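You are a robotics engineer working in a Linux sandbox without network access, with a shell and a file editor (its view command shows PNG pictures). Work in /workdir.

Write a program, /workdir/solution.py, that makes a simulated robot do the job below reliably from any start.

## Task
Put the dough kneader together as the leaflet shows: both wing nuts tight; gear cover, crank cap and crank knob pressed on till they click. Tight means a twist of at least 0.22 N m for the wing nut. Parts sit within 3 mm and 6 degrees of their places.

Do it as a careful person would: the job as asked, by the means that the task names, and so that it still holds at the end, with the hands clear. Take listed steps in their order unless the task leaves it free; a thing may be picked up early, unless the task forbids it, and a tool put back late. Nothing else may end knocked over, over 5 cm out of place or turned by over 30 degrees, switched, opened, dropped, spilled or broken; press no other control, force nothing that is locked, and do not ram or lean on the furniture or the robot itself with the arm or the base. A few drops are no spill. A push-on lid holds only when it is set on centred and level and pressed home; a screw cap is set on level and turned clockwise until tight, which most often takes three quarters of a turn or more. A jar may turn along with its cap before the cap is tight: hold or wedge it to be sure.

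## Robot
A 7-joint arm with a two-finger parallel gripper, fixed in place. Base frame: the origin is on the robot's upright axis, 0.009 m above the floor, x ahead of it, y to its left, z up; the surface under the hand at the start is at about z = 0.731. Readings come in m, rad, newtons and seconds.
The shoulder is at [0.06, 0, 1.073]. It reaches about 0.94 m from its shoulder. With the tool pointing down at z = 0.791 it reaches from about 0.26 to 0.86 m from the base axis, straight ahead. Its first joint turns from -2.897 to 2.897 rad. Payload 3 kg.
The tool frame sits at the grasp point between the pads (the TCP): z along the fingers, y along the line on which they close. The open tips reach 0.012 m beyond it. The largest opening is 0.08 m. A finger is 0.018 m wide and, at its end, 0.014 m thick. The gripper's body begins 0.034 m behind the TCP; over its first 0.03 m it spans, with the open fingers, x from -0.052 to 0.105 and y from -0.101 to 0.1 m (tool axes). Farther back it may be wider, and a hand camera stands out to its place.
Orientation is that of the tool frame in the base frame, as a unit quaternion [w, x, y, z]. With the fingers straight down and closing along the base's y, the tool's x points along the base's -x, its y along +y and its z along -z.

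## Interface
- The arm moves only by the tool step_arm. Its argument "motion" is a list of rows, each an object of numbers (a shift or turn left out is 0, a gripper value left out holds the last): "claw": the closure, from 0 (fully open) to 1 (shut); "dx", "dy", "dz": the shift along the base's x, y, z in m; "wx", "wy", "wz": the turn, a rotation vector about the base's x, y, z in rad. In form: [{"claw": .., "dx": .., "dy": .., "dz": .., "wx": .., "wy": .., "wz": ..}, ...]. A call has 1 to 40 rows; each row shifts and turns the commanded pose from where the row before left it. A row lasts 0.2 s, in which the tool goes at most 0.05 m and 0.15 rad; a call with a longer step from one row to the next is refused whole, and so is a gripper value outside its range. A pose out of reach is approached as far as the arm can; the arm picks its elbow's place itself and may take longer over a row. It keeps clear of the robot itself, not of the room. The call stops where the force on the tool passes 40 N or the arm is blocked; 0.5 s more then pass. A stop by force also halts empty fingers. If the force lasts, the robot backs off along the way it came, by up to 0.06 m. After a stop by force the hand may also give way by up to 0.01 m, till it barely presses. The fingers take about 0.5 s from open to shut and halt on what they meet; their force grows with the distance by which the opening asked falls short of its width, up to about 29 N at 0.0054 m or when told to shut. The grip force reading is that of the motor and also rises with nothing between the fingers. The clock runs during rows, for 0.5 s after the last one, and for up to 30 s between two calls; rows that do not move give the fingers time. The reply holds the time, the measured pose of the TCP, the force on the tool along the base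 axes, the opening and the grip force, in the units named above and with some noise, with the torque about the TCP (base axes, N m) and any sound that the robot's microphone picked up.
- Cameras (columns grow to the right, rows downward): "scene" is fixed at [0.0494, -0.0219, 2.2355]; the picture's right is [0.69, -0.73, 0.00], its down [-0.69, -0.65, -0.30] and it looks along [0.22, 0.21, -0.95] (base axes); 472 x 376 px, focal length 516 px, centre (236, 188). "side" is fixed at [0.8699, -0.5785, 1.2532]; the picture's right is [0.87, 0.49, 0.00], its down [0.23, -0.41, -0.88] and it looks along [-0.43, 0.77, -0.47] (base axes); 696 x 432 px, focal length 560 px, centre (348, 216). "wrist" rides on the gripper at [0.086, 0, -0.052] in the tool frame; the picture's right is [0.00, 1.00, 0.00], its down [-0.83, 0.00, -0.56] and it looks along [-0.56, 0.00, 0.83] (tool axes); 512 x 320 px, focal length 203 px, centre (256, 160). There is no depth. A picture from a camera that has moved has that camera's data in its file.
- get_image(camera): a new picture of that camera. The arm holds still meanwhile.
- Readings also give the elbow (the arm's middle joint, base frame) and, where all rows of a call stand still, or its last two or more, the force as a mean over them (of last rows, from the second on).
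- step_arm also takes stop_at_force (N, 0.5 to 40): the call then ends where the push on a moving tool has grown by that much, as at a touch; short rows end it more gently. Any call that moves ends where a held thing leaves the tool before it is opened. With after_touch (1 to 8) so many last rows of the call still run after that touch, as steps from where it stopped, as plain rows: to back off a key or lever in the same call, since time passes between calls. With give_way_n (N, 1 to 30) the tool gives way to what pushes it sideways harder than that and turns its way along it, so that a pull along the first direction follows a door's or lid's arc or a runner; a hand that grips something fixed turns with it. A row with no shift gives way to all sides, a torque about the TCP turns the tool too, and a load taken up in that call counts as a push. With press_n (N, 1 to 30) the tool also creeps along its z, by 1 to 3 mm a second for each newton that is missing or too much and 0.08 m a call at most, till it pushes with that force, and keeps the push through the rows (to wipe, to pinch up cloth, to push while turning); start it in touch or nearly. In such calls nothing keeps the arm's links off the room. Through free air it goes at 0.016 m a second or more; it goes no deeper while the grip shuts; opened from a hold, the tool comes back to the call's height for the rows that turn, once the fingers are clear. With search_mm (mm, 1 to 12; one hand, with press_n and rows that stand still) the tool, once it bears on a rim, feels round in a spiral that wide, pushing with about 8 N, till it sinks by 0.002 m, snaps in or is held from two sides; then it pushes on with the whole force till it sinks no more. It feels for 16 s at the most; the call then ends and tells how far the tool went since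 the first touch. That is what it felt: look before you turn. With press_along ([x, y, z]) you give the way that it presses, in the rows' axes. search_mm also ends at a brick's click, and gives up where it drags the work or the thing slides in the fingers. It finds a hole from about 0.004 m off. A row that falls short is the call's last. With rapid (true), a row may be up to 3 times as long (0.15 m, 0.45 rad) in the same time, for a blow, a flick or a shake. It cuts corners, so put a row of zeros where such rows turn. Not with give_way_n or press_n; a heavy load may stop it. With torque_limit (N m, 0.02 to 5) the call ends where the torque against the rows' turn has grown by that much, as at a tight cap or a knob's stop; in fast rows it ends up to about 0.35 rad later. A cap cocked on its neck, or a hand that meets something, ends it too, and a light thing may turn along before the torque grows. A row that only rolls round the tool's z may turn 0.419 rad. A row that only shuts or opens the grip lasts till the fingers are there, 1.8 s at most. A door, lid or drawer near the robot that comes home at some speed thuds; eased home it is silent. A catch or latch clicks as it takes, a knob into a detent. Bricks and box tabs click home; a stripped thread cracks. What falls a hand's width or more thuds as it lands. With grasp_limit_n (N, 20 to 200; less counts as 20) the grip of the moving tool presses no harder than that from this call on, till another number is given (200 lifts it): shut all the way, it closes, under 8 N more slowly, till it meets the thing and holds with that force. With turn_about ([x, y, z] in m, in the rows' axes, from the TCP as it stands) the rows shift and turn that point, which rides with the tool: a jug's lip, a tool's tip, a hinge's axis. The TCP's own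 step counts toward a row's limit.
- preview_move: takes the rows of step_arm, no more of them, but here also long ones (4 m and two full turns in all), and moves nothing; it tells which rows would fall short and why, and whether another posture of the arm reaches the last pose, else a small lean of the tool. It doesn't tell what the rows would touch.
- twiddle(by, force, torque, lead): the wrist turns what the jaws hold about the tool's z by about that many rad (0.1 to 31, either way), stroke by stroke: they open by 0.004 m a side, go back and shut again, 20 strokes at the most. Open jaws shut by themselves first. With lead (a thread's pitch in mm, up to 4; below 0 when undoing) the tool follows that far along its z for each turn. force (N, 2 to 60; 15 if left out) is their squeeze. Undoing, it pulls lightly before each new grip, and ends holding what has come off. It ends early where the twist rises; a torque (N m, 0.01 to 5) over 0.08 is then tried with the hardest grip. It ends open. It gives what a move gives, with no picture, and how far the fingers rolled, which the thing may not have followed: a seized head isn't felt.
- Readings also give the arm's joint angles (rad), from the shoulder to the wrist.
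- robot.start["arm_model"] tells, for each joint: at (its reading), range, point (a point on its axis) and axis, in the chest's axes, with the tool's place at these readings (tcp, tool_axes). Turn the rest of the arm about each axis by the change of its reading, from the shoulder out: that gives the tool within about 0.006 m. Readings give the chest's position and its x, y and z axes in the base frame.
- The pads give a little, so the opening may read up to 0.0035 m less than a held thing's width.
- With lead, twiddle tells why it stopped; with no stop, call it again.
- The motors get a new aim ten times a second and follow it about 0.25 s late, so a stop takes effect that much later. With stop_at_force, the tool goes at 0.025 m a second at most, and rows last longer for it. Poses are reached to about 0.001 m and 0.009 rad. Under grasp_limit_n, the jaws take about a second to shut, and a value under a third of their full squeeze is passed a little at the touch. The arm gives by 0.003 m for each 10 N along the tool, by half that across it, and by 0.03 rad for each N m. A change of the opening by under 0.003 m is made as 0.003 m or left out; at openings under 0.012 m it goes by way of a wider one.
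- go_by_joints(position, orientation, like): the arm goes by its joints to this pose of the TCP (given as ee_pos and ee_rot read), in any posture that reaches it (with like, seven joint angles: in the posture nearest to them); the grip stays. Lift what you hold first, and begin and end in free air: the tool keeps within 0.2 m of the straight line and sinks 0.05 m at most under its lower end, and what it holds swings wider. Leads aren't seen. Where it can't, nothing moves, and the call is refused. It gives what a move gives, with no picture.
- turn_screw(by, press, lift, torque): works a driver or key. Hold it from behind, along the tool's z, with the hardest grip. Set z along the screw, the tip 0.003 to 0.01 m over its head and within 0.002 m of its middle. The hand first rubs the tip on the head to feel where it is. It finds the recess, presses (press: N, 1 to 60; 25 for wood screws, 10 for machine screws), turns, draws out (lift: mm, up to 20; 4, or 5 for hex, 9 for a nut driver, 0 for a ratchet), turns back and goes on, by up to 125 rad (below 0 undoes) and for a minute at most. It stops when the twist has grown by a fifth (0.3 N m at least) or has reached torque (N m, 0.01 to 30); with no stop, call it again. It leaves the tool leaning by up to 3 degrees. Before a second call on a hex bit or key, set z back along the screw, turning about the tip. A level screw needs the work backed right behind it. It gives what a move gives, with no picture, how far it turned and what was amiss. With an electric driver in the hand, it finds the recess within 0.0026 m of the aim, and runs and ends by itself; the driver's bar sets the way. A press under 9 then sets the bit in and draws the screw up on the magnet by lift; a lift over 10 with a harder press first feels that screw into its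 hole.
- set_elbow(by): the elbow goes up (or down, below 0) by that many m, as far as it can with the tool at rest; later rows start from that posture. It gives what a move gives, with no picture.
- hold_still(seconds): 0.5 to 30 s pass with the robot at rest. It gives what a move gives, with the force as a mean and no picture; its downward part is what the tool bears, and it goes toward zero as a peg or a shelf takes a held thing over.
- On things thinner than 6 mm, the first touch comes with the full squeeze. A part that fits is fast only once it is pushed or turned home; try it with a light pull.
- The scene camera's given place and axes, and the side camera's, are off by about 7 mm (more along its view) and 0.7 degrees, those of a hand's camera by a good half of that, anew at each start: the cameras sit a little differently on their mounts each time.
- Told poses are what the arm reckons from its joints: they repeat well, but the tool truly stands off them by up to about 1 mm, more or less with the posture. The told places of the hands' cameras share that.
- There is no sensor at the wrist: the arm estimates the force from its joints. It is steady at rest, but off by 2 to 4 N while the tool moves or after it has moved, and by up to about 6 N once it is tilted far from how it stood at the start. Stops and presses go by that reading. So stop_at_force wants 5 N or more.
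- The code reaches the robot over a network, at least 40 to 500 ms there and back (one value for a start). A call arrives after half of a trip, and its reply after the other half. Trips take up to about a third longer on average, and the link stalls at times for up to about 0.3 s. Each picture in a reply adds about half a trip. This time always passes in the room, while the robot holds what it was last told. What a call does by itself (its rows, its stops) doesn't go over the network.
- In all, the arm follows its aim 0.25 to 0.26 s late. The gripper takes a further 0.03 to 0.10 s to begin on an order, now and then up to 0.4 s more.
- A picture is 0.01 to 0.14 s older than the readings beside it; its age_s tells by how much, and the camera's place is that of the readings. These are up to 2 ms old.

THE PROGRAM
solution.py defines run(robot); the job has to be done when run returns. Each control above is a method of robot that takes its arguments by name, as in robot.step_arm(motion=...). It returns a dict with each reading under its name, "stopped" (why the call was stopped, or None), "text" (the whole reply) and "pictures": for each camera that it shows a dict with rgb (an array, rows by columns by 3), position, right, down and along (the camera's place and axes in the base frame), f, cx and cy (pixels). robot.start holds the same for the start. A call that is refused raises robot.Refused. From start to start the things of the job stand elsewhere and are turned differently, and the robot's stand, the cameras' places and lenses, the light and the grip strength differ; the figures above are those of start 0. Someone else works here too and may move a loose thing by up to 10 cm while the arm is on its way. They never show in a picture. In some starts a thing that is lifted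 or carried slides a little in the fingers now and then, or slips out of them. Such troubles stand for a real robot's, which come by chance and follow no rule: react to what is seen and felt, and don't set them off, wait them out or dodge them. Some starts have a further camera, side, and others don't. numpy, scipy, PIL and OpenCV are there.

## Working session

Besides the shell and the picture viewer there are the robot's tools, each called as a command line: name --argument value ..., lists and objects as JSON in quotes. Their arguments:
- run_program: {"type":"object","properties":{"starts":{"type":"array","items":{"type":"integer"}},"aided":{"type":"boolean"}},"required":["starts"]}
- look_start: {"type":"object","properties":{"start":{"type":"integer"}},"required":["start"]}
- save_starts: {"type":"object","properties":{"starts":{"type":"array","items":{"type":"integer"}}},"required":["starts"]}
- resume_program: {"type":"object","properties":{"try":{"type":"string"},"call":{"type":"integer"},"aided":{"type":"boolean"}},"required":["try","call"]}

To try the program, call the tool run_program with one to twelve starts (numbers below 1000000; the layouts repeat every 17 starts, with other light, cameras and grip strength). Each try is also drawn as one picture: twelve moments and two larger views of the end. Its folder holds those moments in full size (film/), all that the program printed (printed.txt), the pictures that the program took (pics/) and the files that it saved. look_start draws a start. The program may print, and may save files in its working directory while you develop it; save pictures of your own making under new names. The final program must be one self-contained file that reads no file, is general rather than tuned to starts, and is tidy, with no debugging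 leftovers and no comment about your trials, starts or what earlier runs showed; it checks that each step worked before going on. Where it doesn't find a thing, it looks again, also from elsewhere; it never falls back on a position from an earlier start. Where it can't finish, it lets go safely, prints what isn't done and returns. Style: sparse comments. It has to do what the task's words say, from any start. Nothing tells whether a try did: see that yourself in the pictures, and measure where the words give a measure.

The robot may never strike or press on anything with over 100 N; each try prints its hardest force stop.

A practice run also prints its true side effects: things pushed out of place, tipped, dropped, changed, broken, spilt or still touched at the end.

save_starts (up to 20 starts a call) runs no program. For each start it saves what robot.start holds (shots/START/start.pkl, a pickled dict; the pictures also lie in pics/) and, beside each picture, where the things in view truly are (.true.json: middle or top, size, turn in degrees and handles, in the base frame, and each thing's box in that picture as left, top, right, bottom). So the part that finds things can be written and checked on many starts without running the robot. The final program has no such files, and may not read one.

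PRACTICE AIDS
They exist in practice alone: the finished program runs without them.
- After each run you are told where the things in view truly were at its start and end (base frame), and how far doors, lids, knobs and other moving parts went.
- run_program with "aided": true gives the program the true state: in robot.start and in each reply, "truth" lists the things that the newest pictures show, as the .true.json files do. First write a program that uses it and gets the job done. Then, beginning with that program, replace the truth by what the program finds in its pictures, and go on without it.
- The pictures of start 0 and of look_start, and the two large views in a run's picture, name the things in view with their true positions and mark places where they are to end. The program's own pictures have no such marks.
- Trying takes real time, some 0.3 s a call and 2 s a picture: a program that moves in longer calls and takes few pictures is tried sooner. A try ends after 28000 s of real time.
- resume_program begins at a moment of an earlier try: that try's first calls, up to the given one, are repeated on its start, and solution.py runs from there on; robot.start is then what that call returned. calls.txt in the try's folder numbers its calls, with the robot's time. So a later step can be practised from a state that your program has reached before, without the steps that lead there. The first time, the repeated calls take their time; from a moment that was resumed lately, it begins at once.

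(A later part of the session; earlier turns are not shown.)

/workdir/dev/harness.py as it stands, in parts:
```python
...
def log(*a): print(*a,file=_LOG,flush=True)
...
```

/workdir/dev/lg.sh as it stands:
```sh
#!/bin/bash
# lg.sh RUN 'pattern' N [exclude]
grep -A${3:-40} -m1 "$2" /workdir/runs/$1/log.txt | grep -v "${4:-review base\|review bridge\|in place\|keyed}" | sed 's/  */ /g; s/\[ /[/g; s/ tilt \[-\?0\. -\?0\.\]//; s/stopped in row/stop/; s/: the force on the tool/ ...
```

View /workdir/runs/025_start12/film.png

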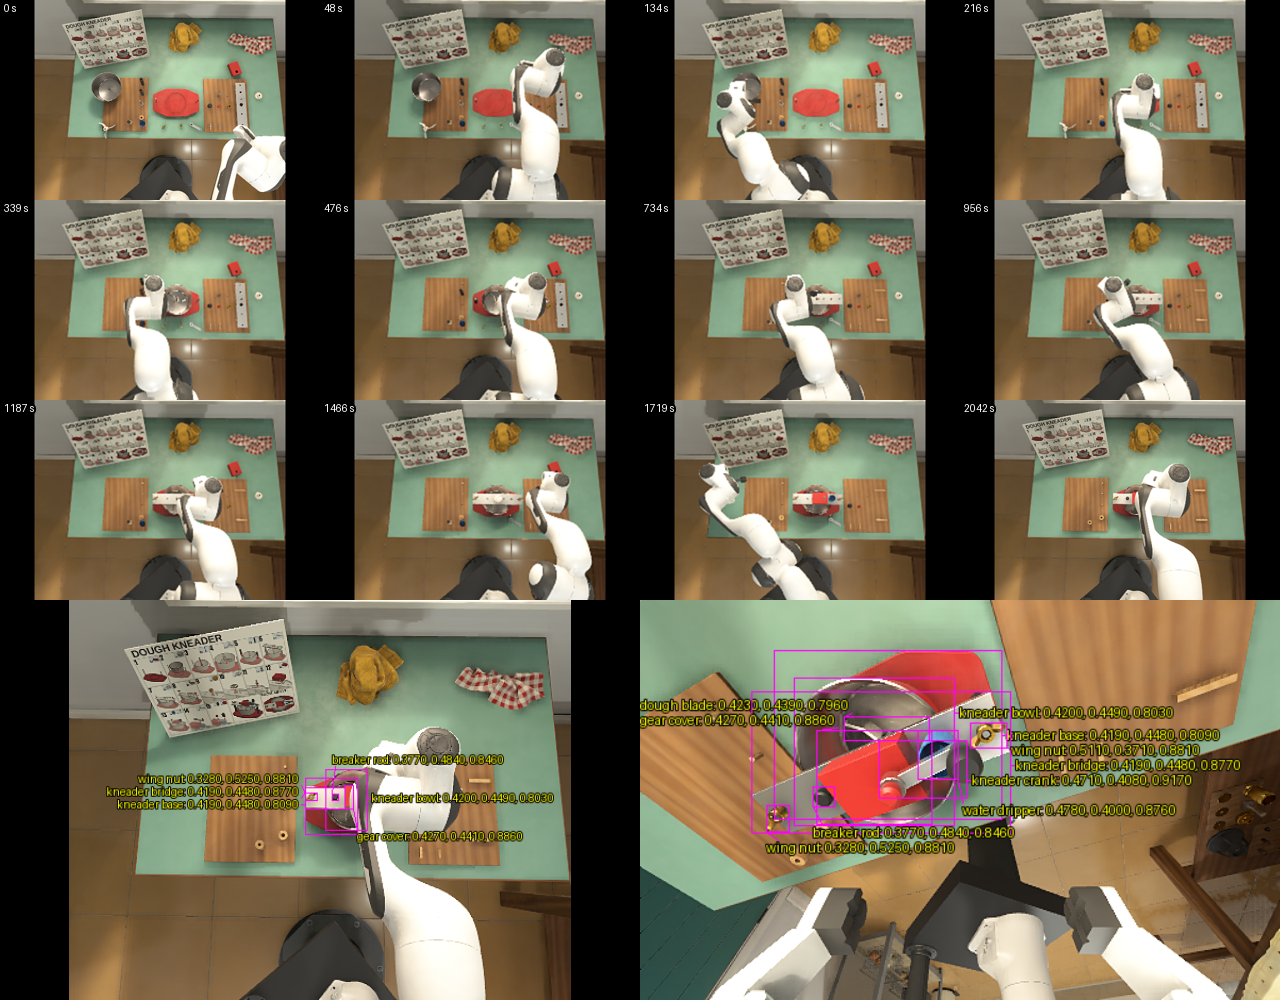

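```bash
cd /workdir && cat > dev/stat.py <<'E'
import sys,re,glob,collections,numpy as np
np.set_printoptions(precision=1,suppress=True,linewidth=200)
D=collections.defaultdict(list);I=collections.defaultdict(list)
num=lambda s:[float(x) for x in re.findall(r'-?\d+\.?\d*(?:e-?\d+)?',s)]
for d in sys.argv[1:]:
    n=0
    for l in open(d+'/log.txt'):
        w=l.split()
        if l.startswith('STEP'): n=0
        if w[:1]==['lower']: n+=1
        if w[:1]==['PLACED']: D[w[1]].append(num(l)+[n]);n=0
        if w[:2]==['in','place']: v=num(l);I[w[2]].append((v[-1],np.hypot(*v[:2])))
for k,v in D.items():
    v=np.array(v);q=lambda a:np.percentile(a,(0,50,100))
    print(f'{k:8s} n{len(v)} xy max {np.hypot(v[:,0],v[:,1]).max():.1f} z {q(v[:,2])} tilt {q(v[:,3])[1:]} merit min {v[:,4].min():.2f} lowers {np.sort(v[:,5])[-4:].astype(int)} | inplace {np.sort([x[0] for x in I[k]])[:2].tolist()} {np.sort([x[1] for x in I[k]])[-2:]}')
print('base',np.sort([x[0] for x in I['base']])[:4].tolist(),np.sort([x[1] for x in I['base']])[-4:])
E
python3 dev/stat.py runs/025_*; dev/lg.sh 025_start0 '^washer' 400 'review\|in place\|keyed\|track' | awk '/^STEP 0/{exit}1' | grep -v '^ grasp.*True' | tail -42
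```

```text
bowl     n12 xy max 1.7 z [-0.3 -0.   0.9] tilt [0.  1.1] merit min 0.74 lowers [1 1 1 1] | inplace [0.98, 0.98] [1.7 2.4]
shaft    n12 xy max 1.3 z [-0.4 -0.2  0.3] tilt [0. 0.] merit min 0.92 lowers [1 1 1 1] | inplace [1.05, 1.18] [0.4 0.6]
blade    n12 xy max 1.8 z [-0.4  0.1  0.8] tilt [0. 0.] merit min 0.86 lowers [1 1 1 1] | inplace [1.15, 1.16] [0.5 0.6]
sleeve   n24 xy max 0.8 z [-0.8 -0.6 -0.1] tilt [0. 0.] merit min 0.89 lowers [2 2 2 2] | inplace [1.18, 1.19] [0.6 0.7]
bridge   n12 xy max 1.2 z [-0.7 -0.4  0.4] tilt [0.  0.5] merit min 0.88 lowers [1 1 1 1] | inplace [0.91, 0.91] [1.  1.4]
washer   n23 xy max 0.7 z [-1.  -0.3  0. ] tilt [0. 0.] merit min 0.71 lowers [1 1 1 1] | inplace [1.13, 1.13] [0.5 0.8]
nut      n21 xy max 1.1 z [-0.6 -0.1  0.7] tilt [0. 0.] merit min 0.84 lowers [1 1 1 1] | inplace [1.08, 1.09] [0.7 0.9]
bush     n9 xy max 1.0 z [-0.6  0.1  1.8] tilt [0.  4.7] merit min 0.87 lowers [ 1  1  2 28] | inplace [1.01, 1.03] [0.6 1.3]
gear     n9 xy max 1.6 z [-0.2  0.1  1.2] tilt [0. 0.] merit min 1.06 lowers [1 1 1 2] | inplace [1.41, 1.48] [0.7 0.7]
pinion   n9 xy max 0.7 z [-0.2  0.6  1.4] tilt [0. 0.] merit min 0.86 lowers [1 1 1 7] | inplace [1.25, 1.34] [0.5 0.7]
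cover    n8 xy max 0.4 z [-1.  -0.5 -0. ] tilt [0. 0.] merit min 0.94 lowers [1 1 1 2] | inplace [1.24, 1.24] [0.6 0.7]
dripper  n8 xy max 1.1 z [1.5 2.3 2.7] tilt [0.  1.3] merit min 1.02 lowers [1 1 1 1] | inplace [1.12, 1.13] [0.5 0.8]
rod      n8 xy max 0.9 z [0.8 0.9 1.4] tilt [0.  0.8] merit min 1.23 lowers [1 1 1 1] | inplace [1.16, 1.21] [0.5 0.6]
crank    n43 xy max 11.5 z [-3.4 -2.5  2.4] tilt [5.2 5.8] merit min 0.39 lowers [1 1 1 4] | inplace [1.04, 1.08] [0.8 0.8]
cap      n1 xy max 1.6 z [1.6 1.6 1.6] tilt [3.7 3.7] merit min 0.86 lowers [1] | inplace [1.19] [0.2]
knob     n1 xy max 1.9 z [-4.2 -4.2 -4.2] tilt [5.9 5.9] merit min 1.05 lowers [1] | inplace [1.13] [1.1]
base [0.0, 0.0, 0.0, 0.0] [0.9 1.2 1.2 1.3]
 closeup nut [-0.12 -0.07 -0.12] yaw 0.2 tilt [0.1 0. ] 1.11
 rescan nut [311.45 -198.76 2.27] yaw 68.2 tilt [18.3 -0.6] 1.11 [1.11 1.1 0.5 0.5 0.5 0.49 0.51 0.46 0.47]
 grasp nut 24.4 [-1.97 -0.48 -23.93] yaw 90.0 tilt [0. 8.] cost 19.0 roll -1.02 lean 7 w 36 False
 grasp nut 24.4 [-1.97 -0.48 -23.93] yaw 90.0 tilt [0. 8.] cost 19.0 roll -1.02 lean 7 w 36 False
 closed 0.0084 [-2.9 -0.4 6.2] [0.74 0. 3.07] yaw -0.1 tilt [-0.2 -0.1]
TROUBLE the fingers missed the part 
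 grasp nut 24.4 [1.97 0.48 -23.93] yaw -90.0 tilt [0. -8.] cost 19.0 roll 2.12 lean 7 w 36 False
 closeup nut [-8.1 -0.69 0.01] yaw -7.8 tilt [-7.6 17.9] 1.05
 grasp nut 9.0 [0. 0. -21.28] yaw -90.0 cost 3.6 roll 2.01 lean 0 w 36 False
 grasp nut 9.0 [0. 0. -21.28] yaw -90.0 cost 3.6 roll 2.01 lean 0 w 36 False
 closed 0.0348 [0.7 0.7 -0.7] [-0.2 -0.03 0.02] yaw -0.3
 spot [544.02 -139.55 0.05] yaw -74.9 1.4104983885451228
 grasp nut 40.8 [6.71 -0.06 -6.67] yaw 90.0 tilt [0. -105.5] cost 10.5 roll 2.56 lean 22 w 36 False
 closeup nut [-0.11 0.02 0.13] yaw 0.1 tilt [-0. 0.2] 0.98
 rescan nut [455. -56. 12.47] yaw -87.0 tilt [-8.8 127.1] 0.98 [0.98 0.43 0.97 0.97 0.98 0.98 0.98 0.98 0.42]
 grasp nut 40.8 [6.71 -0.05 -6.71] yaw 90.0 tilt [0. -105.4] cost 10.5 roll 2.55 lean 22 w 36 False
 grasp nut 40.8 [6.71 -0.05 -6.71] yaw 90.0 tilt [0. -105.4] cost 10.5 roll 2.55 lean 22 w 36 False
 closed 0.0348 [-0.9 -0.3 -0.5] [0.05 0.3 -0.21] yaw -0.1 tilt [0.1 0.1]
 spot [92.88 222.02 11.07] yaw -104.8 tilt [16.3 61.6] 2.9151902071011815
 grasp nut 8.1 [-5.63 0. -18.82] yaw -90.0 tilt [0. 23.7] cost 1.0 roll -1.59 lean 40 w 36 False
 closeup nut [1.67 -4.29 2.34] yaw 2.5 tilt [0.1 -5. ] 0.21
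 rescan nut [103.89 218.72 12.47] yaw 75.0 tilt [32.6 122.8] 1.00 [0.21 0.52 0.99 0.99 1. 1. 1. 1. 0.46]
 grasp nut 40.6 [6.88 -0.01 -4.75] yaw -90.0 tilt [0. -112.2] cost 9.4 roll 1.55 lean 15 w 36 False
 grasp nut 40.6 [6.88 -0.01 -4.75] yaw -90.0 tilt [0. -112.2] cost 9.4 roll 1.55 lean 15 w 36 False
 closed 0.0348 [1.9 -0.8 0.7] [-0.51 0.24 -0.7 ] yaw -0.0 tilt [-0.2 -0.3]
 spot [92.68 222.2 15.11] yaw 74.9 tilt [18.4 65.2] 2.1335281108148934
 grasp nut 9.4 [-6.49 0. -18.4 ] yaw 90.0 tilt [0. 27.6] cost 1.0 roll -1.60 lean 40 w 36 False
 closeup nut [-1.45 2.87 0.45] yaw -11.8 tilt [-1.8 10.5] 0.21
 rescan nut [103.57 218.96 12.48] yaw -106.0 tilt [34. 121.8] 1.02 [0.21 0.52 1.02 1.02 1.02 1.02 1.02 1.02 0.38]
 grasp nut 39.8 [6.91 -0.02 -5.01] yaw 90.0 tilt [0. -111.5] cost 9.6 roll 1.54 lean 15 w 36 False
 grasp nut 39.8 [6.91 -0.02 -5.01] yaw 90.0 tilt [0. -111.5] cost 9.6 roll 1.54 lean 15 w 36 False
 closed 0.0348 [-0.6 -0.9 -0.8] [-0.08 0.08 -0.25] yaw 0.0 tilt [-0.2 0. ]
 spot [93.01 222.04 20.85] yaw -105.0 tilt [16.2 59.6] 2.134024288236281
 grasp nut 7.4 [10.21 0. -15.58] yaw 90.0 tilt [0. -46.8] cost 1.0 roll 1.54 lean 15 w 36 False
 closeup nut [0.11 -2.87 1.29] yaw -1.1 tilt [0. 2.] 0.17
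 rescan nut [105.28 218.48 12.45] yaw 74.5 tilt [33.8 122.2] 1.01 [0.17 0.52 1.01 1.01 1. 1. 1. 1. 0.41]
 grasp nut 38.6 [6.97 -0. -4.88] yaw -90.0 tilt [0. -111.4] cost 9.3 roll 1.54 lean 15 w 36 False
 grasp nut 38.6 [6.97 -0. -4.88] yaw -90.0 tilt [0. -111.4] cost 9.3 roll 1.54 lean 15 w 36 False
 closed 0.0348 [-0.3 -1. 0.1] [-0. 0.34 -0.26] yaw 0.2 tilt [-0.1 -0.2]
 spot [93.42 222.06 26.88] yaw 74.9 tilt [15.9 54.1] 2.1339133981006286
TROUBLE the part slipped out of the fingers stop 16: the held thing left the tool; the commanded pose is now the measured one
== state -1 call 153 pic 56 t 355.1 cpu 145 MB 262 04:43:46
```

```bash
cd /workdir && dev/lg.sh 025_start0 'STEP 9' 18; dev/lg.sh 025_start15 'STEP 7' 36 | grep -v track;  dev/lg.sh 025_start13 '^washer' 400 'review\|in place\|keyed\|track' | awk '/^STEP 0/{exit}1' | grep -v '^ grasp.*True' | tail -42 | uniq
```

```text
STEP 9 nut None
 searched nut [('[131.25 202.93 10.38] yaw 51.3 tilt [78.4 91.1]', '0.89'), ('[128.59 188.98 -0.69] yaw 73.8', '0.64'), ('[32
 closeup nut [-0.39 1.3 -0.23] yaw -0.2 tilt [0. 0.3] 0.99
 rescan nut [131.66 202.16 12.53] yaw -132.1 tilt [84.1 95.1] 1.03 [0.99 0.45 1.02 1.02 1.03 1.03 1.03 1.03 0.49]
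 grasp nut 39.1 [6.85 -0.04 -4.99] yaw 90.0 tilt [0. -112.] cost 9.8 roll 1.13 lean 15 w 36 False
 closed 0.0348 [-0.2 -0.2 0. ] [-0.37 0.14 -0.06] yaw 0.1 tilt [-0.2 0. ]
 track [0.13 -0.2 0.07] yaw -0.5 tilt [0. 0.4] [0.65 0.64 0.65 0.18 0.67 0.66] 0.0348
 spot [93.65 209.92 26.55] yaw -105.0 tilt [15.3 55.1] 2.1067676473744883
 closeup nut [0.85 9.8 -1.66] yaw -0.6 tilt [0. 0.9] 0.37
 rescan nut [97.99 205.58 7.42] yaw -85.5 tilt [20.9 88.6] 1.06 [0.37 0.57 1.06 1.04 1.06 1.07 1.05 1.06 0.37]
 grasp nut 37.0 [7.27 0.62 -14.51] yaw 90.0 tilt [0. -76.] cost 21.5 roll 1.64 lean 16 w 36 False
 closed 0.0126 [0.8 -0.3 3.9] [0.07 -0.89 1.97] yaw -0.2 tilt [-0.3 -0.1]
TROUBLE the fingers missed the part 
STEP 7 washer None
 closeup washer [-0.11 0.12 -0.27] yaw 3.1 1.13
 grasp washer 5.6 [0.11 -0. -6.99] yaw 33.9 tilt [0. -8.] cost 4.0 roll 0.58 lean 8 w 16 True
 closed 0.0146 [0.2 -0.7 0.9] [0.02 -0.05 -0.03] yaw -0.1 tilt [-0.1 0. ]
 SOUND 422 heard: thud
TROUBLE the part slipped out of the fingers heard: thud | stop 9: the held thing left the tool; the commanded pose is now the
 searched washer [('[194.79 -114.17 8.66] yaw 97.2', '1.03')]
 closeup washer [-0.1 0.21 -0.64] yaw 1.7 1.10
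 rescan washer [194.59 -114.3 8.03] yaw 102.3 1.10 [1.1 1.1]
 grasp washer 11.4 [0. -0. -13.45] yaw 3.5 cost 12.9 roll 0.78 lean 0 w 16 True
 closed 0.0 [-0.9 -1.1 0.6] [0.1 -0.27 0.05] yaw 0.2 tilt [-0.1 0.2]
TROUBLE the fingers missed the part 
 closeup washer [-0.01 0.05 0.15] yaw 0.9 1.14
 rescan washer [194.52 -114.23 8.17] yaw 103.2 1.14 [1.14 1.14]
 grasp washer 11.2 [-0. -0. -13.28] yaw -19.6 cost 12.6 roll 1.20 lean 0 w 16 True
 closed 0.0 [-0.6 -1.4 -0.2] [-0.3 0.17 0.15] yaw 0.0 tilt [-0.1 0. ]
TROUBLE the fingers missed the part 
 closeup washer [0.05 0. -0.09] yaw -8.1 1.16
 rescan washer [194.47 -114.39 8.05] yaw 95.0 1.16 [1.16 1.16]
 grasp washer 11.3 [0. -0. -13.35] yaw 24.3 cost 12.7 roll 0.29 lean 0 w 16 True
 blocked [0.27 0.64 6.25] yaw -0.0 tilt [-0.1 0.3] stop 5 changed by as much as was asked; the commanded pose now lies on the
TROUBLE something is in the way of the fingers 
washer [205.09 -140.31 15.68] yaw 33.4 1.04
washer [260.16 -140.26 15.68] yaw 34.2 1.02
 closeup rod [-0.25 -0.03 0.2 ] yaw -10.1 0.97
== state survey call 47 pic 21 t 104.5 cpu 62 MB 264 04:38:48
None
 grasp cover 300.0 None False
 closeup cover [-0.09 -0.68 1.06] yaw -0.0 1.01
 grasp cover 300.0 None False
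 grasp nut 20.4 [0. -0.35 -21.74] yaw 90.0 cost 12.6 roll -1.21 lean 11 w 36 False
 closeup nut [-0.18 0.11 1.64] yaw 0.1 1.05
 grasp nut 6.5 [0. 0. -20.] yaw -90.0 cost 1.0 roll 1.94 lean 0 w 36 False
 grasp nut 18.1 [0. -0.14 -20.71] yaw 90.0 cost 10.5 roll -1.20 lean 11 w 36 False
 closed 0.0348 [0.2 -0.5 1.3] [-0.22 -0.35 0.3 ] yaw 0.1 tilt [0. -0.2]
 spot [-536. -104. -0.] yaw 3.6 2.240347399733423
 grasp nut 300.0 None False
 closeup nut [-0.5 1.03 0.08] yaw 0.0 tilt [-0.1 0.4] 0.94
 rescan nut [157.87 -96.62 8.15] yaw -101.9 tilt [11.2 -90.2] 0.97 [0.94 0.48 0.97 0.54 0.97 0.97 0.58 0.97 0.46]
 grasp nut 44.8 [14. -0.65 -10.44] yaw -90.0 tilt [0. -90.5] cost 20.5 roll -1.14 lean 8 w 36 False
 grasp nut 300.0 None False
 closed 0.0235 [-2.4 1.2 5.4] [0.19 2.07 3.23] yaw 0.2 tilt [0.1 -0.2]
TROUBLE the fingers missed the part 
 grasp nut 300.0 None False
 closeup nut [1.22 0.58 0.33] yaw -0.0 tilt [-1.3 3.6] 1.00
 rescan nut [157.7 -97.99 8.2 ] yaw -98.6 tilt [17.2 -88.9] 1.00 [1. 0.45 0.54 0.52 1. 1. 1. 1. 0.45]
 grasp nut 51.1 [-14. 0.65 -10.53] yaw 90.0 tilt [0. 90.2] cost 20.5 roll 2.07 lean 8 w 36 False
 grasp nut 300.0 None False
 closed 0.0232 [-1.9 1.2 6.2] [-0.17 -1.19 3.39] yaw 0.1 tilt [0.2 0.2]
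TROUBLE the fingers missed the part 
 grasp nut 300.0 None False
 closeup nut [0.88 4.2 -1.3 ] yaw -12.9 tilt [20.9 -16.1] 0.44
 rescan nut [155.35 -95.18 8.9 ] yaw 140.4 tilt [87. -33.] 0.97 [0.44 0.52 0.97 0.97 0.97 0.97 0.97 0.96 0.47]
 grasp nut 300.0 None False
 closeup pinion [-0.14 -0.16 0.21] yaw -1.4 1.05
 grasp pinion 21.4 [-34.07 0. -48.6 ] yaw 60.0 tilt [0. 40.] cost 14.2 roll -0.44 lean 40 w 7 False
 closed 0.0055 [-0.8 -0.9 1.5] [1.11 0.27 0.8 ] yaw -0.1 tilt [-0.1 0. ]
 spot [532. -92. -0.] yaw 123.6 1.9660104387357265
== state -1 call 119 pic 45 t 317.0 cpu 100 MB 264 04:42:16
```

```bash
cd /workdir && wc -l src/*.py && cat src/a_base.py src/b_shapes.py src/c_parts.py
```

```text
  114 src/a_base.py
  138 src/b_shapes.py
  142 src/c_parts.py
  175 src/d_vision.py
  242 src/e_find.py
  179 src/f_arm.py
  252 src/g_bench.py
  270 src/h_handle.py
  328 src/i_job.py
 1840 total
"""Assembles the dough kneader, steering by the hand camera and by touch."""
import contextlib
import copy
import re

import cv2
import numpy as np
from scipy.ndimage import maximum_filter
from scipy.spatial import ConvexHull, cKDTree
from scipy.spatial.transform import Rotation

MM = 0.001
TURN = 2 * np.pi
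UP = np.array([0.0, 0.0, 1.0])


# ---------------------------------------------------------------- poses

def vec(*values):
    return np.array(values, float)


def second(pair):
    return pair[1]


def norm(v):
    return np.linalg.norm(v, axis=-1)


def unit(v):
    return v / np.maximum(norm(v), 1e-12)[..., None]


def wrap(angle, period=TURN):
    return (angle + period / 2) % period - period / 2


def heading(angle):
    return vec(np.cos(angle), np.sin(angle), 0)


def pose(place=(0, 0, 0), turn=(0, 0, 0)):
    T = np.eye(4)
    T[:3, :3] = Rotation.from_rotvec(turn).as_matrix()
    T[:3, 3] = place
    return T


def shift(x=0.0, y=0.0, z=0.0):
    return pose((x, y, z))


def spin(angle):
    return pose(turn=(0, 0, angle))


def inv(T):
    return np.linalg.inv(T)


def apply(T, points):
    return points @ T[:3, :3].T + T[:3, 3]


def turn_of(T):
    return Rotation.from_matrix(T[:3, :3]).as_rotvec()


def tilt_of(T):
    """The shortest turn that takes the vertical to the frame's z."""
    axis = np.cross(UP, T[:3, 2]) + (1e-9, 0, 0)
    return unit(axis) * np.arctan2(norm(axis), T[2, 2])


def yaw_of(T):
    level = pose(turn=-tilt_of(T)) @ T
    return np.arctan2(level[1, 0], level[0, 0])


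def alike(a, b, distance, angle):
    return norm(a[:3, 3] - b[:3, 3]) < distance and norm(turn_of(inv(a) @ b)) < angle


def standing(place, yaw=0.0, tilt=(0, 0, 0)):
    return pose(place, tilt) @ spin(yaw)


# A "hand" frame is the tool frame turned over: z up the fingers, x away from the camera.
FLIP = pose(turn=(0, np.pi, 0))
SHOULDER = vec(0.06, 0, 1.073)
MOUNT = np.array([[0, 0.82685, 0.56243, -0.0864],
                  [1, 0, 0, 0.0017],
                  [0, 0.56243, -0.82685, 0.0537],
                  [0, 0, 0, 1]])


def bearing(place):
    return np.arctan2(place[1] - SHOULDER[1], place[0] - SHOULDER[0])


def radius(place):
    return norm(place[:2] - SHOULDER[:2])


def leaning(place, yaw, lean):
    """A hand whose fingers point ahead by the angle lean."""
    return standing(place, yaw) @ pose(turn=(0, -lean, 0))


def viewing(target, yaw, lean, distance):
    return leaning(target, yaw, lean) @ pose(-MOUNT[:3, 3] - MOUNT[:3, 2] * distance)


# ---------------------------------------------------------------- shapes (given in mm)

def polygon(r, sides, phase=0.0):
    angles = phase + np.arange(sides) * TURN / sides
    return r * np.c_[np.cos(angles), np.sin(angles)]


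def hexagon(flats):
    return polygon(flats / np.sqrt(3), 6, np.pi / 6)


def rectangle(x0, x1, half):
    return np.array([(x0, -half), (x1, -half), (x1, half), (x0, half)], float)


def cog(count, flank, phase=0.0):
    tooth = [complex(r, -w) for r, w in flank] + [complex(r, w) for r, w in flank[::-1]]
    rim = np.outer(np.exp(1j * (phase + np.arange(count) * TURN / count)), tooth).ravel()
    return np.c_[rim.real, rim.imag]


def at_height(outline, z):
    return np.c_[outline, np.full(len(outline), z)]


class Shape:
    """Edge points, round walls and hiding faces of a rigid thing."""

    def __init__(self, step):
        self.step = step * MM
        self.points, self.tangents = np.zeros((0, 3)), np.zeros((0, 3))
        self.walls, self.faces = np.zeros((0, 5)), np.zeros((0, 3, 3))
        self.cloud = np.zeros((0, 3))

    def _between(self, a, b, step):
        count = max(1, int(round(norm(b - a) / step)))
        return a + np.outer((np.arange(count) + 0.5) / count, b - a)

    def _edge(self, a, b):
        points = self._between(a, b, self.step)
        self.points = np.r_[self.points, points]
        self.tangents = np.r_[self.tangents, np.tile(unit(b - a), (len(points), 1))]

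    def _skin(self, rings, capped=True):
        for low, high in zip(rings, rings[1:]):
            self.cloud = np.vstack([self.cloud] + [self._between(a, b, 4 * MM) for a, b in zip(low, high)])
        for ring in rings:
            self.cloud = np.vstack([self.cloud, ring] + [self._between(a, b, 4 * MM) for a, b in
                                                         zip(ring, np.roll(ring, -1, 0)) if norm(b - a) > 5 * MM])
        if capped:
            rings = [rings[0] * 0 + rings[0].mean(0)] + rings + [rings[-1] * 0 + rings[-1].mean(0)]
        for a, d in zip(rings, rings[1:]):
            b, c = np.roll(a, -1, 0), np.roll(d, -1, 0)
            self.faces = np.r_[self.faces, np.stack([a, b, c], 1), np.stack([a, c, d], 1)]
        normals = np.cross(self.faces[:, 1] - self.faces[:, 0], self.faces[:, 2] - self.faces[:, 0])
        solid = norm(normals) > 1e-9
        self.faces, self.normals = self.faces[solid], unit(normals[solid])
        self.bounds = np.array([self.cloud.min(0), self.cloud.max(0)])

    def every(self, step):
        self.step = step * MM
        return self

    def line(self, ring):
        for a, b in zip(ring * MM, np.roll(ring * MM, -1, 0)):
            self._edge(a, b)
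        return self

    def circle(self, r, z, x=0.0):
        count = max(14, int(TURN * r * MM / self.step))
        return self.line(at_height(polygon(r / np.cos(np.pi / count), count) + (x, 0), z))

    def socket(self, z):
        return self.line(at_height(hexagon(10.3), z))

    def lathe(self, *profile, x=0.0, sides=16):
        """Profile points are (r, z); a third entry marks a bend that shows no edge."""
        for r, z, *smooth in profile:
            if not smooth:
                self.circle(r, z, x)
        corners = np.array([p[:2] for p in profile]) * MM
        for a, b in zip(corners, corners[1:]):
            if b[1] > a[1]:
                rz = self._between(a, b, self.step)
                slope = (b[0] - a[0]) / (b[1] - a[1])
                self.walls = np.r_[self.walls, [(x * MM, 0, z, r, slope) for r, z in rz]]
        self._skin([at_height(polygon(r, sides) + (x * MM, 0), z) for r, z in corners])
        return self

    def loft(self, *rings):
        for ring in rings:
            self.line(ring)
        rings = [ring * MM for ring in rings]
        ways = unit(np.roll(rings[0], -1, 0) - rings[0])
        for k in np.flatnonzero((ways * np.roll(ways, 1, 0)).sum(1) < 0.7):
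            for low, high in zip(rings, rings[1:]):
                self._edge(low[k], high[k])
        self._skin(rings)
        return self

    def prism(self, outline, z0, z1):
        return self.loft(at_height(outline, z0), at_height(outline, z1))

    def fin(self, outline, thickness, start=(0, 0), angle=0.0):
        """An upright plate; its outline is (distance from start, z)."""
        T = standing((*start, 0), angle)
        return self.loft(*[apply(T, np.array([(x, y, z) for x, z in outline]))
                           for y in (thickness / 2, -thickness / 2)])

    def hides(self, points, eye):
        rays = (points - eye).astype(np.float32)
        spans = (self.bounds - eye)[:, None] / (rays + 1e-9)
        if not (spans.min(0).max(1) < np.minimum(spans.max(0).min(1), 1)).any():
            return np.zeros(len(points), bool)
        faces = self.faces[((self.faces[:, 0] - eye) * self.normals).sum(1) < -1e-5] - eye
        blend = np.linalg.inv(faces).astype(np.float32)
        a, b, c = (rays @ blend[:, :, k].T for k in range(3))
        behind = a + b + c > 1 + (0.4 * MM / norm(rays))[:, None]
        return (behind & (np.minimum(np.minimum(a, b), c) > -1e-4)).any(1)

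    def edges(self, eye, most):
        """Points and tangents of the edges and outlines seen from eye."""
        way = eye - self.walls[:, :3]
        r, slope = self.walls[:, 3], self.walls[:, 4]
        cosine = (r + slope * way[:, 2]) / np.maximum(norm(way[:, :2]), 1e-6)
        has = abs(cosine) < 1
        points, tangents = [self.points], [self.tangents]
        for side in (-1, 1):
            angle = np.arctan2(way[has, 1], way[has, 0]) + side * np.arccos(cosine[has])
            out = np.c_[np.cos(angle), np.sin(angle), 0 * angle]
            points.append(self.walls[has, :3] + out * r[has, None])
            tangents.append(unit(out * slope[has, None] + UP))
        stride = 1 + sum(map(len, points)) // most
        points, tangents = np.vstack(points)[::stride], np.vstack(tangents)[::stride]
        seen = ~self.hides(points, eye)
        return points[seen], tangents[seen]


POST_X, PIN_X, ROD_X, DRIPPER_X, CRANK_ARM = 120, 33, -56, 76, 64
DECK = 20
BRIDGE_TOP = 133
POST_TOP = 142.6


def post_shape(shape, x):
    return shape.lathe((4, DECK), (4, 129), (4, POST_TOP - 2), (3, POST_TOP), x=x)


def base_shape():
    quarter = np.array([(139.7, 39.7), (137, 47.5), (130.5, 54), (66, 82), (55, 84.7)])
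    half = np.r_[quarter, quarter[::-1] * (-1, 1)]
    shape = Shape(3).prism(np.r_[half, -half], 4, DECK - 0.7)
    shape.lathe((62.4, DECK), (62.4, 24.3), (56.4, 24.3), (56.4, DECK), sides=32)
    return post_shape(post_shape(shape, POST_X), -POST_X)


def bridge_shape():
    shape = Shape(2.5).prism(rectangle(-135, 135, 29), 0, 8).lathe((3.9, 8), (3.9, 28), (3, 29.5), x=PIN_X)
    for x, r in ((-POST_X, 4.6), (ROD_X, 4.5), (0, 10), (DRIPPER_X, 6), (POST_X, 4.6)):
        shape.circle(r, 8, x).circle(r, 0, x)
    return shape


def bowl_shape():
    wall = (55, 0), (55, 6, 0), (66, 6, 0), (70.2, 11), (84.7, 90.4), (82.2, 90.4), (68.8, 9.8)
    return Shape(2).lathe(*wall, sides=40).lathe((3.7, 9.8), (3.7, 27.5, 0), (2.4, 29))


def shaft_shape():
    rings = [at_height(hexagon(flats), z) for flats, z in ((10, 24), (10, 127), (7.4, 130))]
    return Shape(1).lathe((11, 0), (11, 24)).circle(4.2, 0).loft(*rings)


def blade_shape():
    shape = Shape(1.2).lathe((11, 20.5), (11, 49.5)).socket(49.5).socket(20.5)
    for angle in np.arange(3) * TURN / 3 - 0.015:
        shape.fin([(11, 0.3), (35.3, 0.3), (35.3, 28.3), (11, 28.3)], 4, angle=angle)
        shape.fin([(0, 0.3), (21, 0.3), (23.8, 3), (23.8, 19), (21, 21.8), (0, 28.3)], 4,
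                  35.3 * heading(angle)[:2], angle + 0.49)
    return shape


def nut_shape():
    shape = Shape(0.7).lathe((7.9, 0), (7.9, 9.8)).circle(4.3, 9.8).circle(4.3, 0)
    for angle in (0, np.pi):
        shape.fin([(7.5, 1), (14, 4.7), (17.8, 12.5), (17.5, 15.8), (13.8, 17.9), (10.7, 17.3), (7.5, 11.2)], 3.7,
                  angle=angle)
    return shape


def gear_shape():
    shape = Shape(2.5).prism(cog(22, [(19.7, 1.8), (22, 1.3), (24, 0.5)]), 0, 8)
    return shape.every(0.6).lathe((11, 8), (11, 18)).socket(18).socket(0)


def pinion_shape():
    shape = Shape(1.4).prism(cog(10, [(7.5, 1.2), (10, 1.3), (12, 0.5)], TURN / 20), 8, 16).every(0.7)
    shape.lathe((7.4, 0), (7.4, 8, 0)).lathe((7.4, 16, 0), (7.4, 35.4)).circle(4.2, 0)
    return shape.prism(hexagon(10), 36, 47.2).lathe((3.5, 49), (3.5, 56), (2.7, 57))


def cover_shape():
    inner, outer = rectangle(-27, 48.4, 26.3), rectangle(-29.6, 51, 28.9)
    shape = Shape(1.5).loft(at_height(inner, 29), at_height(inner, 0), at_height(outer, 0), at_height(outer, 31.5))
    return shape.circle(8, 31.5, PIN_X).circle(8, 29, PIN_X)


def crank_shape():
    shape = Shape(0.9).lathe((11, 0), (11, 13)).socket(13).socket(0).prism(rectangle(8, CRANK_ARM, 7), 0, 8)
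    return shape.lathe((7.5, 0), (7.5, 8), (4, 8), (4, 26), (3, 27), x=CRANK_ARM)


SHAPES = dict(
    base=base_shape(), post=post_shape(Shape(1), 0), bridge=bridge_shape(), bowl=bowl_shape(), shaft=shaft_shape(),
    blade=blade_shape(), nut=nut_shape(), gear=gear_shape(), pinion=pinion_shape(), crank=crank_shape(),
    sleeve=Shape(1.2).lathe((9.9, 0), (9.9, 105)).circle(4.5, 105).circle(4.5, 0),
    washer=Shape(0.6).lathe((8, 0), (8, 1.6)).circle(4.3, 1.6).circle(4.3, 0),
    bush=Shape(0.8).lathe((9.5, 0), (9.7, 8), (13, 8), (13, 16)).circle(6, 16).circle(6, 0),
    cover=cover_shape(),
    dripper=Shape(1).lathe((3.4, 0), (4.4, 4, 0), (4.4, 17.5), (17, 17.5), (17.5, 44), (16.3, 44), (16, 19, 0), sides=24),
    rod=Shape(1).lathe((4, 0), (4, 65.5), (9, 65.5), (9, 79), (7, 81)),
    knob=Shape(1).lathe((9.5, 0), (9.9, 8.3, 0), (12.8, 19.3, 0), (13, 28.2, 0), (9, 33.9)).circle(4.2, 0),
    cap=Shape(0.7).lathe((9, 0), (9, 8.5), (6, 12)).circle(3.7, 0),
)
HEXES = dict(gear=Shape(0.4).prism(hexagon(10.3), 17.9, 18), pinion=Shape(0.5).prism(hexagon(10), 36, 47.2))


def resting_poses(shape, period, two_faced):
    """The ways in which the shape can lie on a table, upright first."""
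    planes, centre = ConvexHull(shape.cloud).equations, shape.cloud.mean(0)
    feet = centre - planes[:, :3] * (planes @ np.r_[centre, 1])[:, None]
    stable = (feet @ planes[:, :3].T + planes[:, 3]).max(1) < 0.2 * MM
    heights = norm(feet - centre)
    stable &= heights < 3.2 * heights.min()
    rests = [np.eye(4)]
    for up in -planes[stable, :3]:
        side = wrap(np.arctan2(up[1], up[0]), period) if period > 1.5 else 0
        up = heading(side) * norm(up[:2]) + UP * (abs(up[2]) if two_faced else up[2])
        if all(norm(rest[2, :3] - up) > 0.25 for rest in rests):
            T = pose(turn=heading(side - np.pi / 2) * np.arccos(np.clip(up[2], -1, 1)))
            rests.append(shift(z=-apply(T, shape.cloud)[:, 2].min()) @ T)
    return rests


class Kind:
    """period: the turn that leaves it alike (0 if round). spots: balls (x, z, r) that show its tint.
    typical: the share of its edges that pictures show."""

    def __init__(self, name, tint, typical, period, spots, floors=(0, 8)):
        self.name, self.shape, self.tint, self.period, self.typical = name, SHAPES[name], tint, period, typical
        self.spots = np.array([(x, 0, z) for x, z, _ in spots]) * MM
        self.blob = np.mean([r for _, _, r in spots]) * MM
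        self.middle = self.spots.mean(0)
        self.floors = np.array(floors) * MM
        self.size = norm(self.shape.cloud - self.middle).max()
        self.span = norm((self.shape.cloud - self.middle)[:, :2]).max()
        self.rests = resting_poses(self.shape, period, name in ("sleeve", "washer"))


KINDS = {kind.name: kind for kind in (
    Kind("base", "red", 0.68, np.pi, [(0, 19, 80)], (-30, -20, -10, 0, 10, 20, 30)),
    Kind("bridge", "white", 0.78, TURN, [(0, 8, 28)], (0, 8, 20)),
    Kind("bowl", "steel", 0.64, 0, [(0, 80, 70)]),
    Kind("cover", "red", 0.75, TURN, [(11, 20, 26)]),
    Kind("sleeve", "black", 0.74, 0, [(0, 20, 8), (0, 60, 8), (0, 95, 8)]),
    Kind("dripper", "blue", 0.78, 0, [(0, 32, 14)], (0, 8, 16)),
    Kind("blade", "white", 0.63, TURN / 3, [(0, 36, 11)]),
    Kind("crank", "white", 0.63, TURN, [(32, 6, 7)]),
    Kind("gear", "white", 0.48, TURN / 22, [(0, 8, 20)]),
    Kind("knob", "black", 0.69, 0, [(0, 22, 11)]),
    Kind("bush", "brass", 0.74, 0, [(0, 12, 11)]),
    Kind("cap", "red", 0.72, 0, [(0, 7, 7)]),
    Kind("nut", "brass", 0.54, np.pi, [(0, 8, 8)]),
    Kind("rod", "black", 0.55, 0, [(0, 73, 7)]),
    Kind("shaft", "steel", 0.61, TURN / 6, [(0, 22, 8), (0, 60, 5), (0, 95, 5), (0, 126, 5)]),
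    Kind("pinion", "steel", 0.41, TURN / 10, [(0, 14, 10), (0, 40, 6)]),
    Kind("washer", "steel", 0.7, 0, [(0, 1, 7)], (0, 8, 16)),
)}
```

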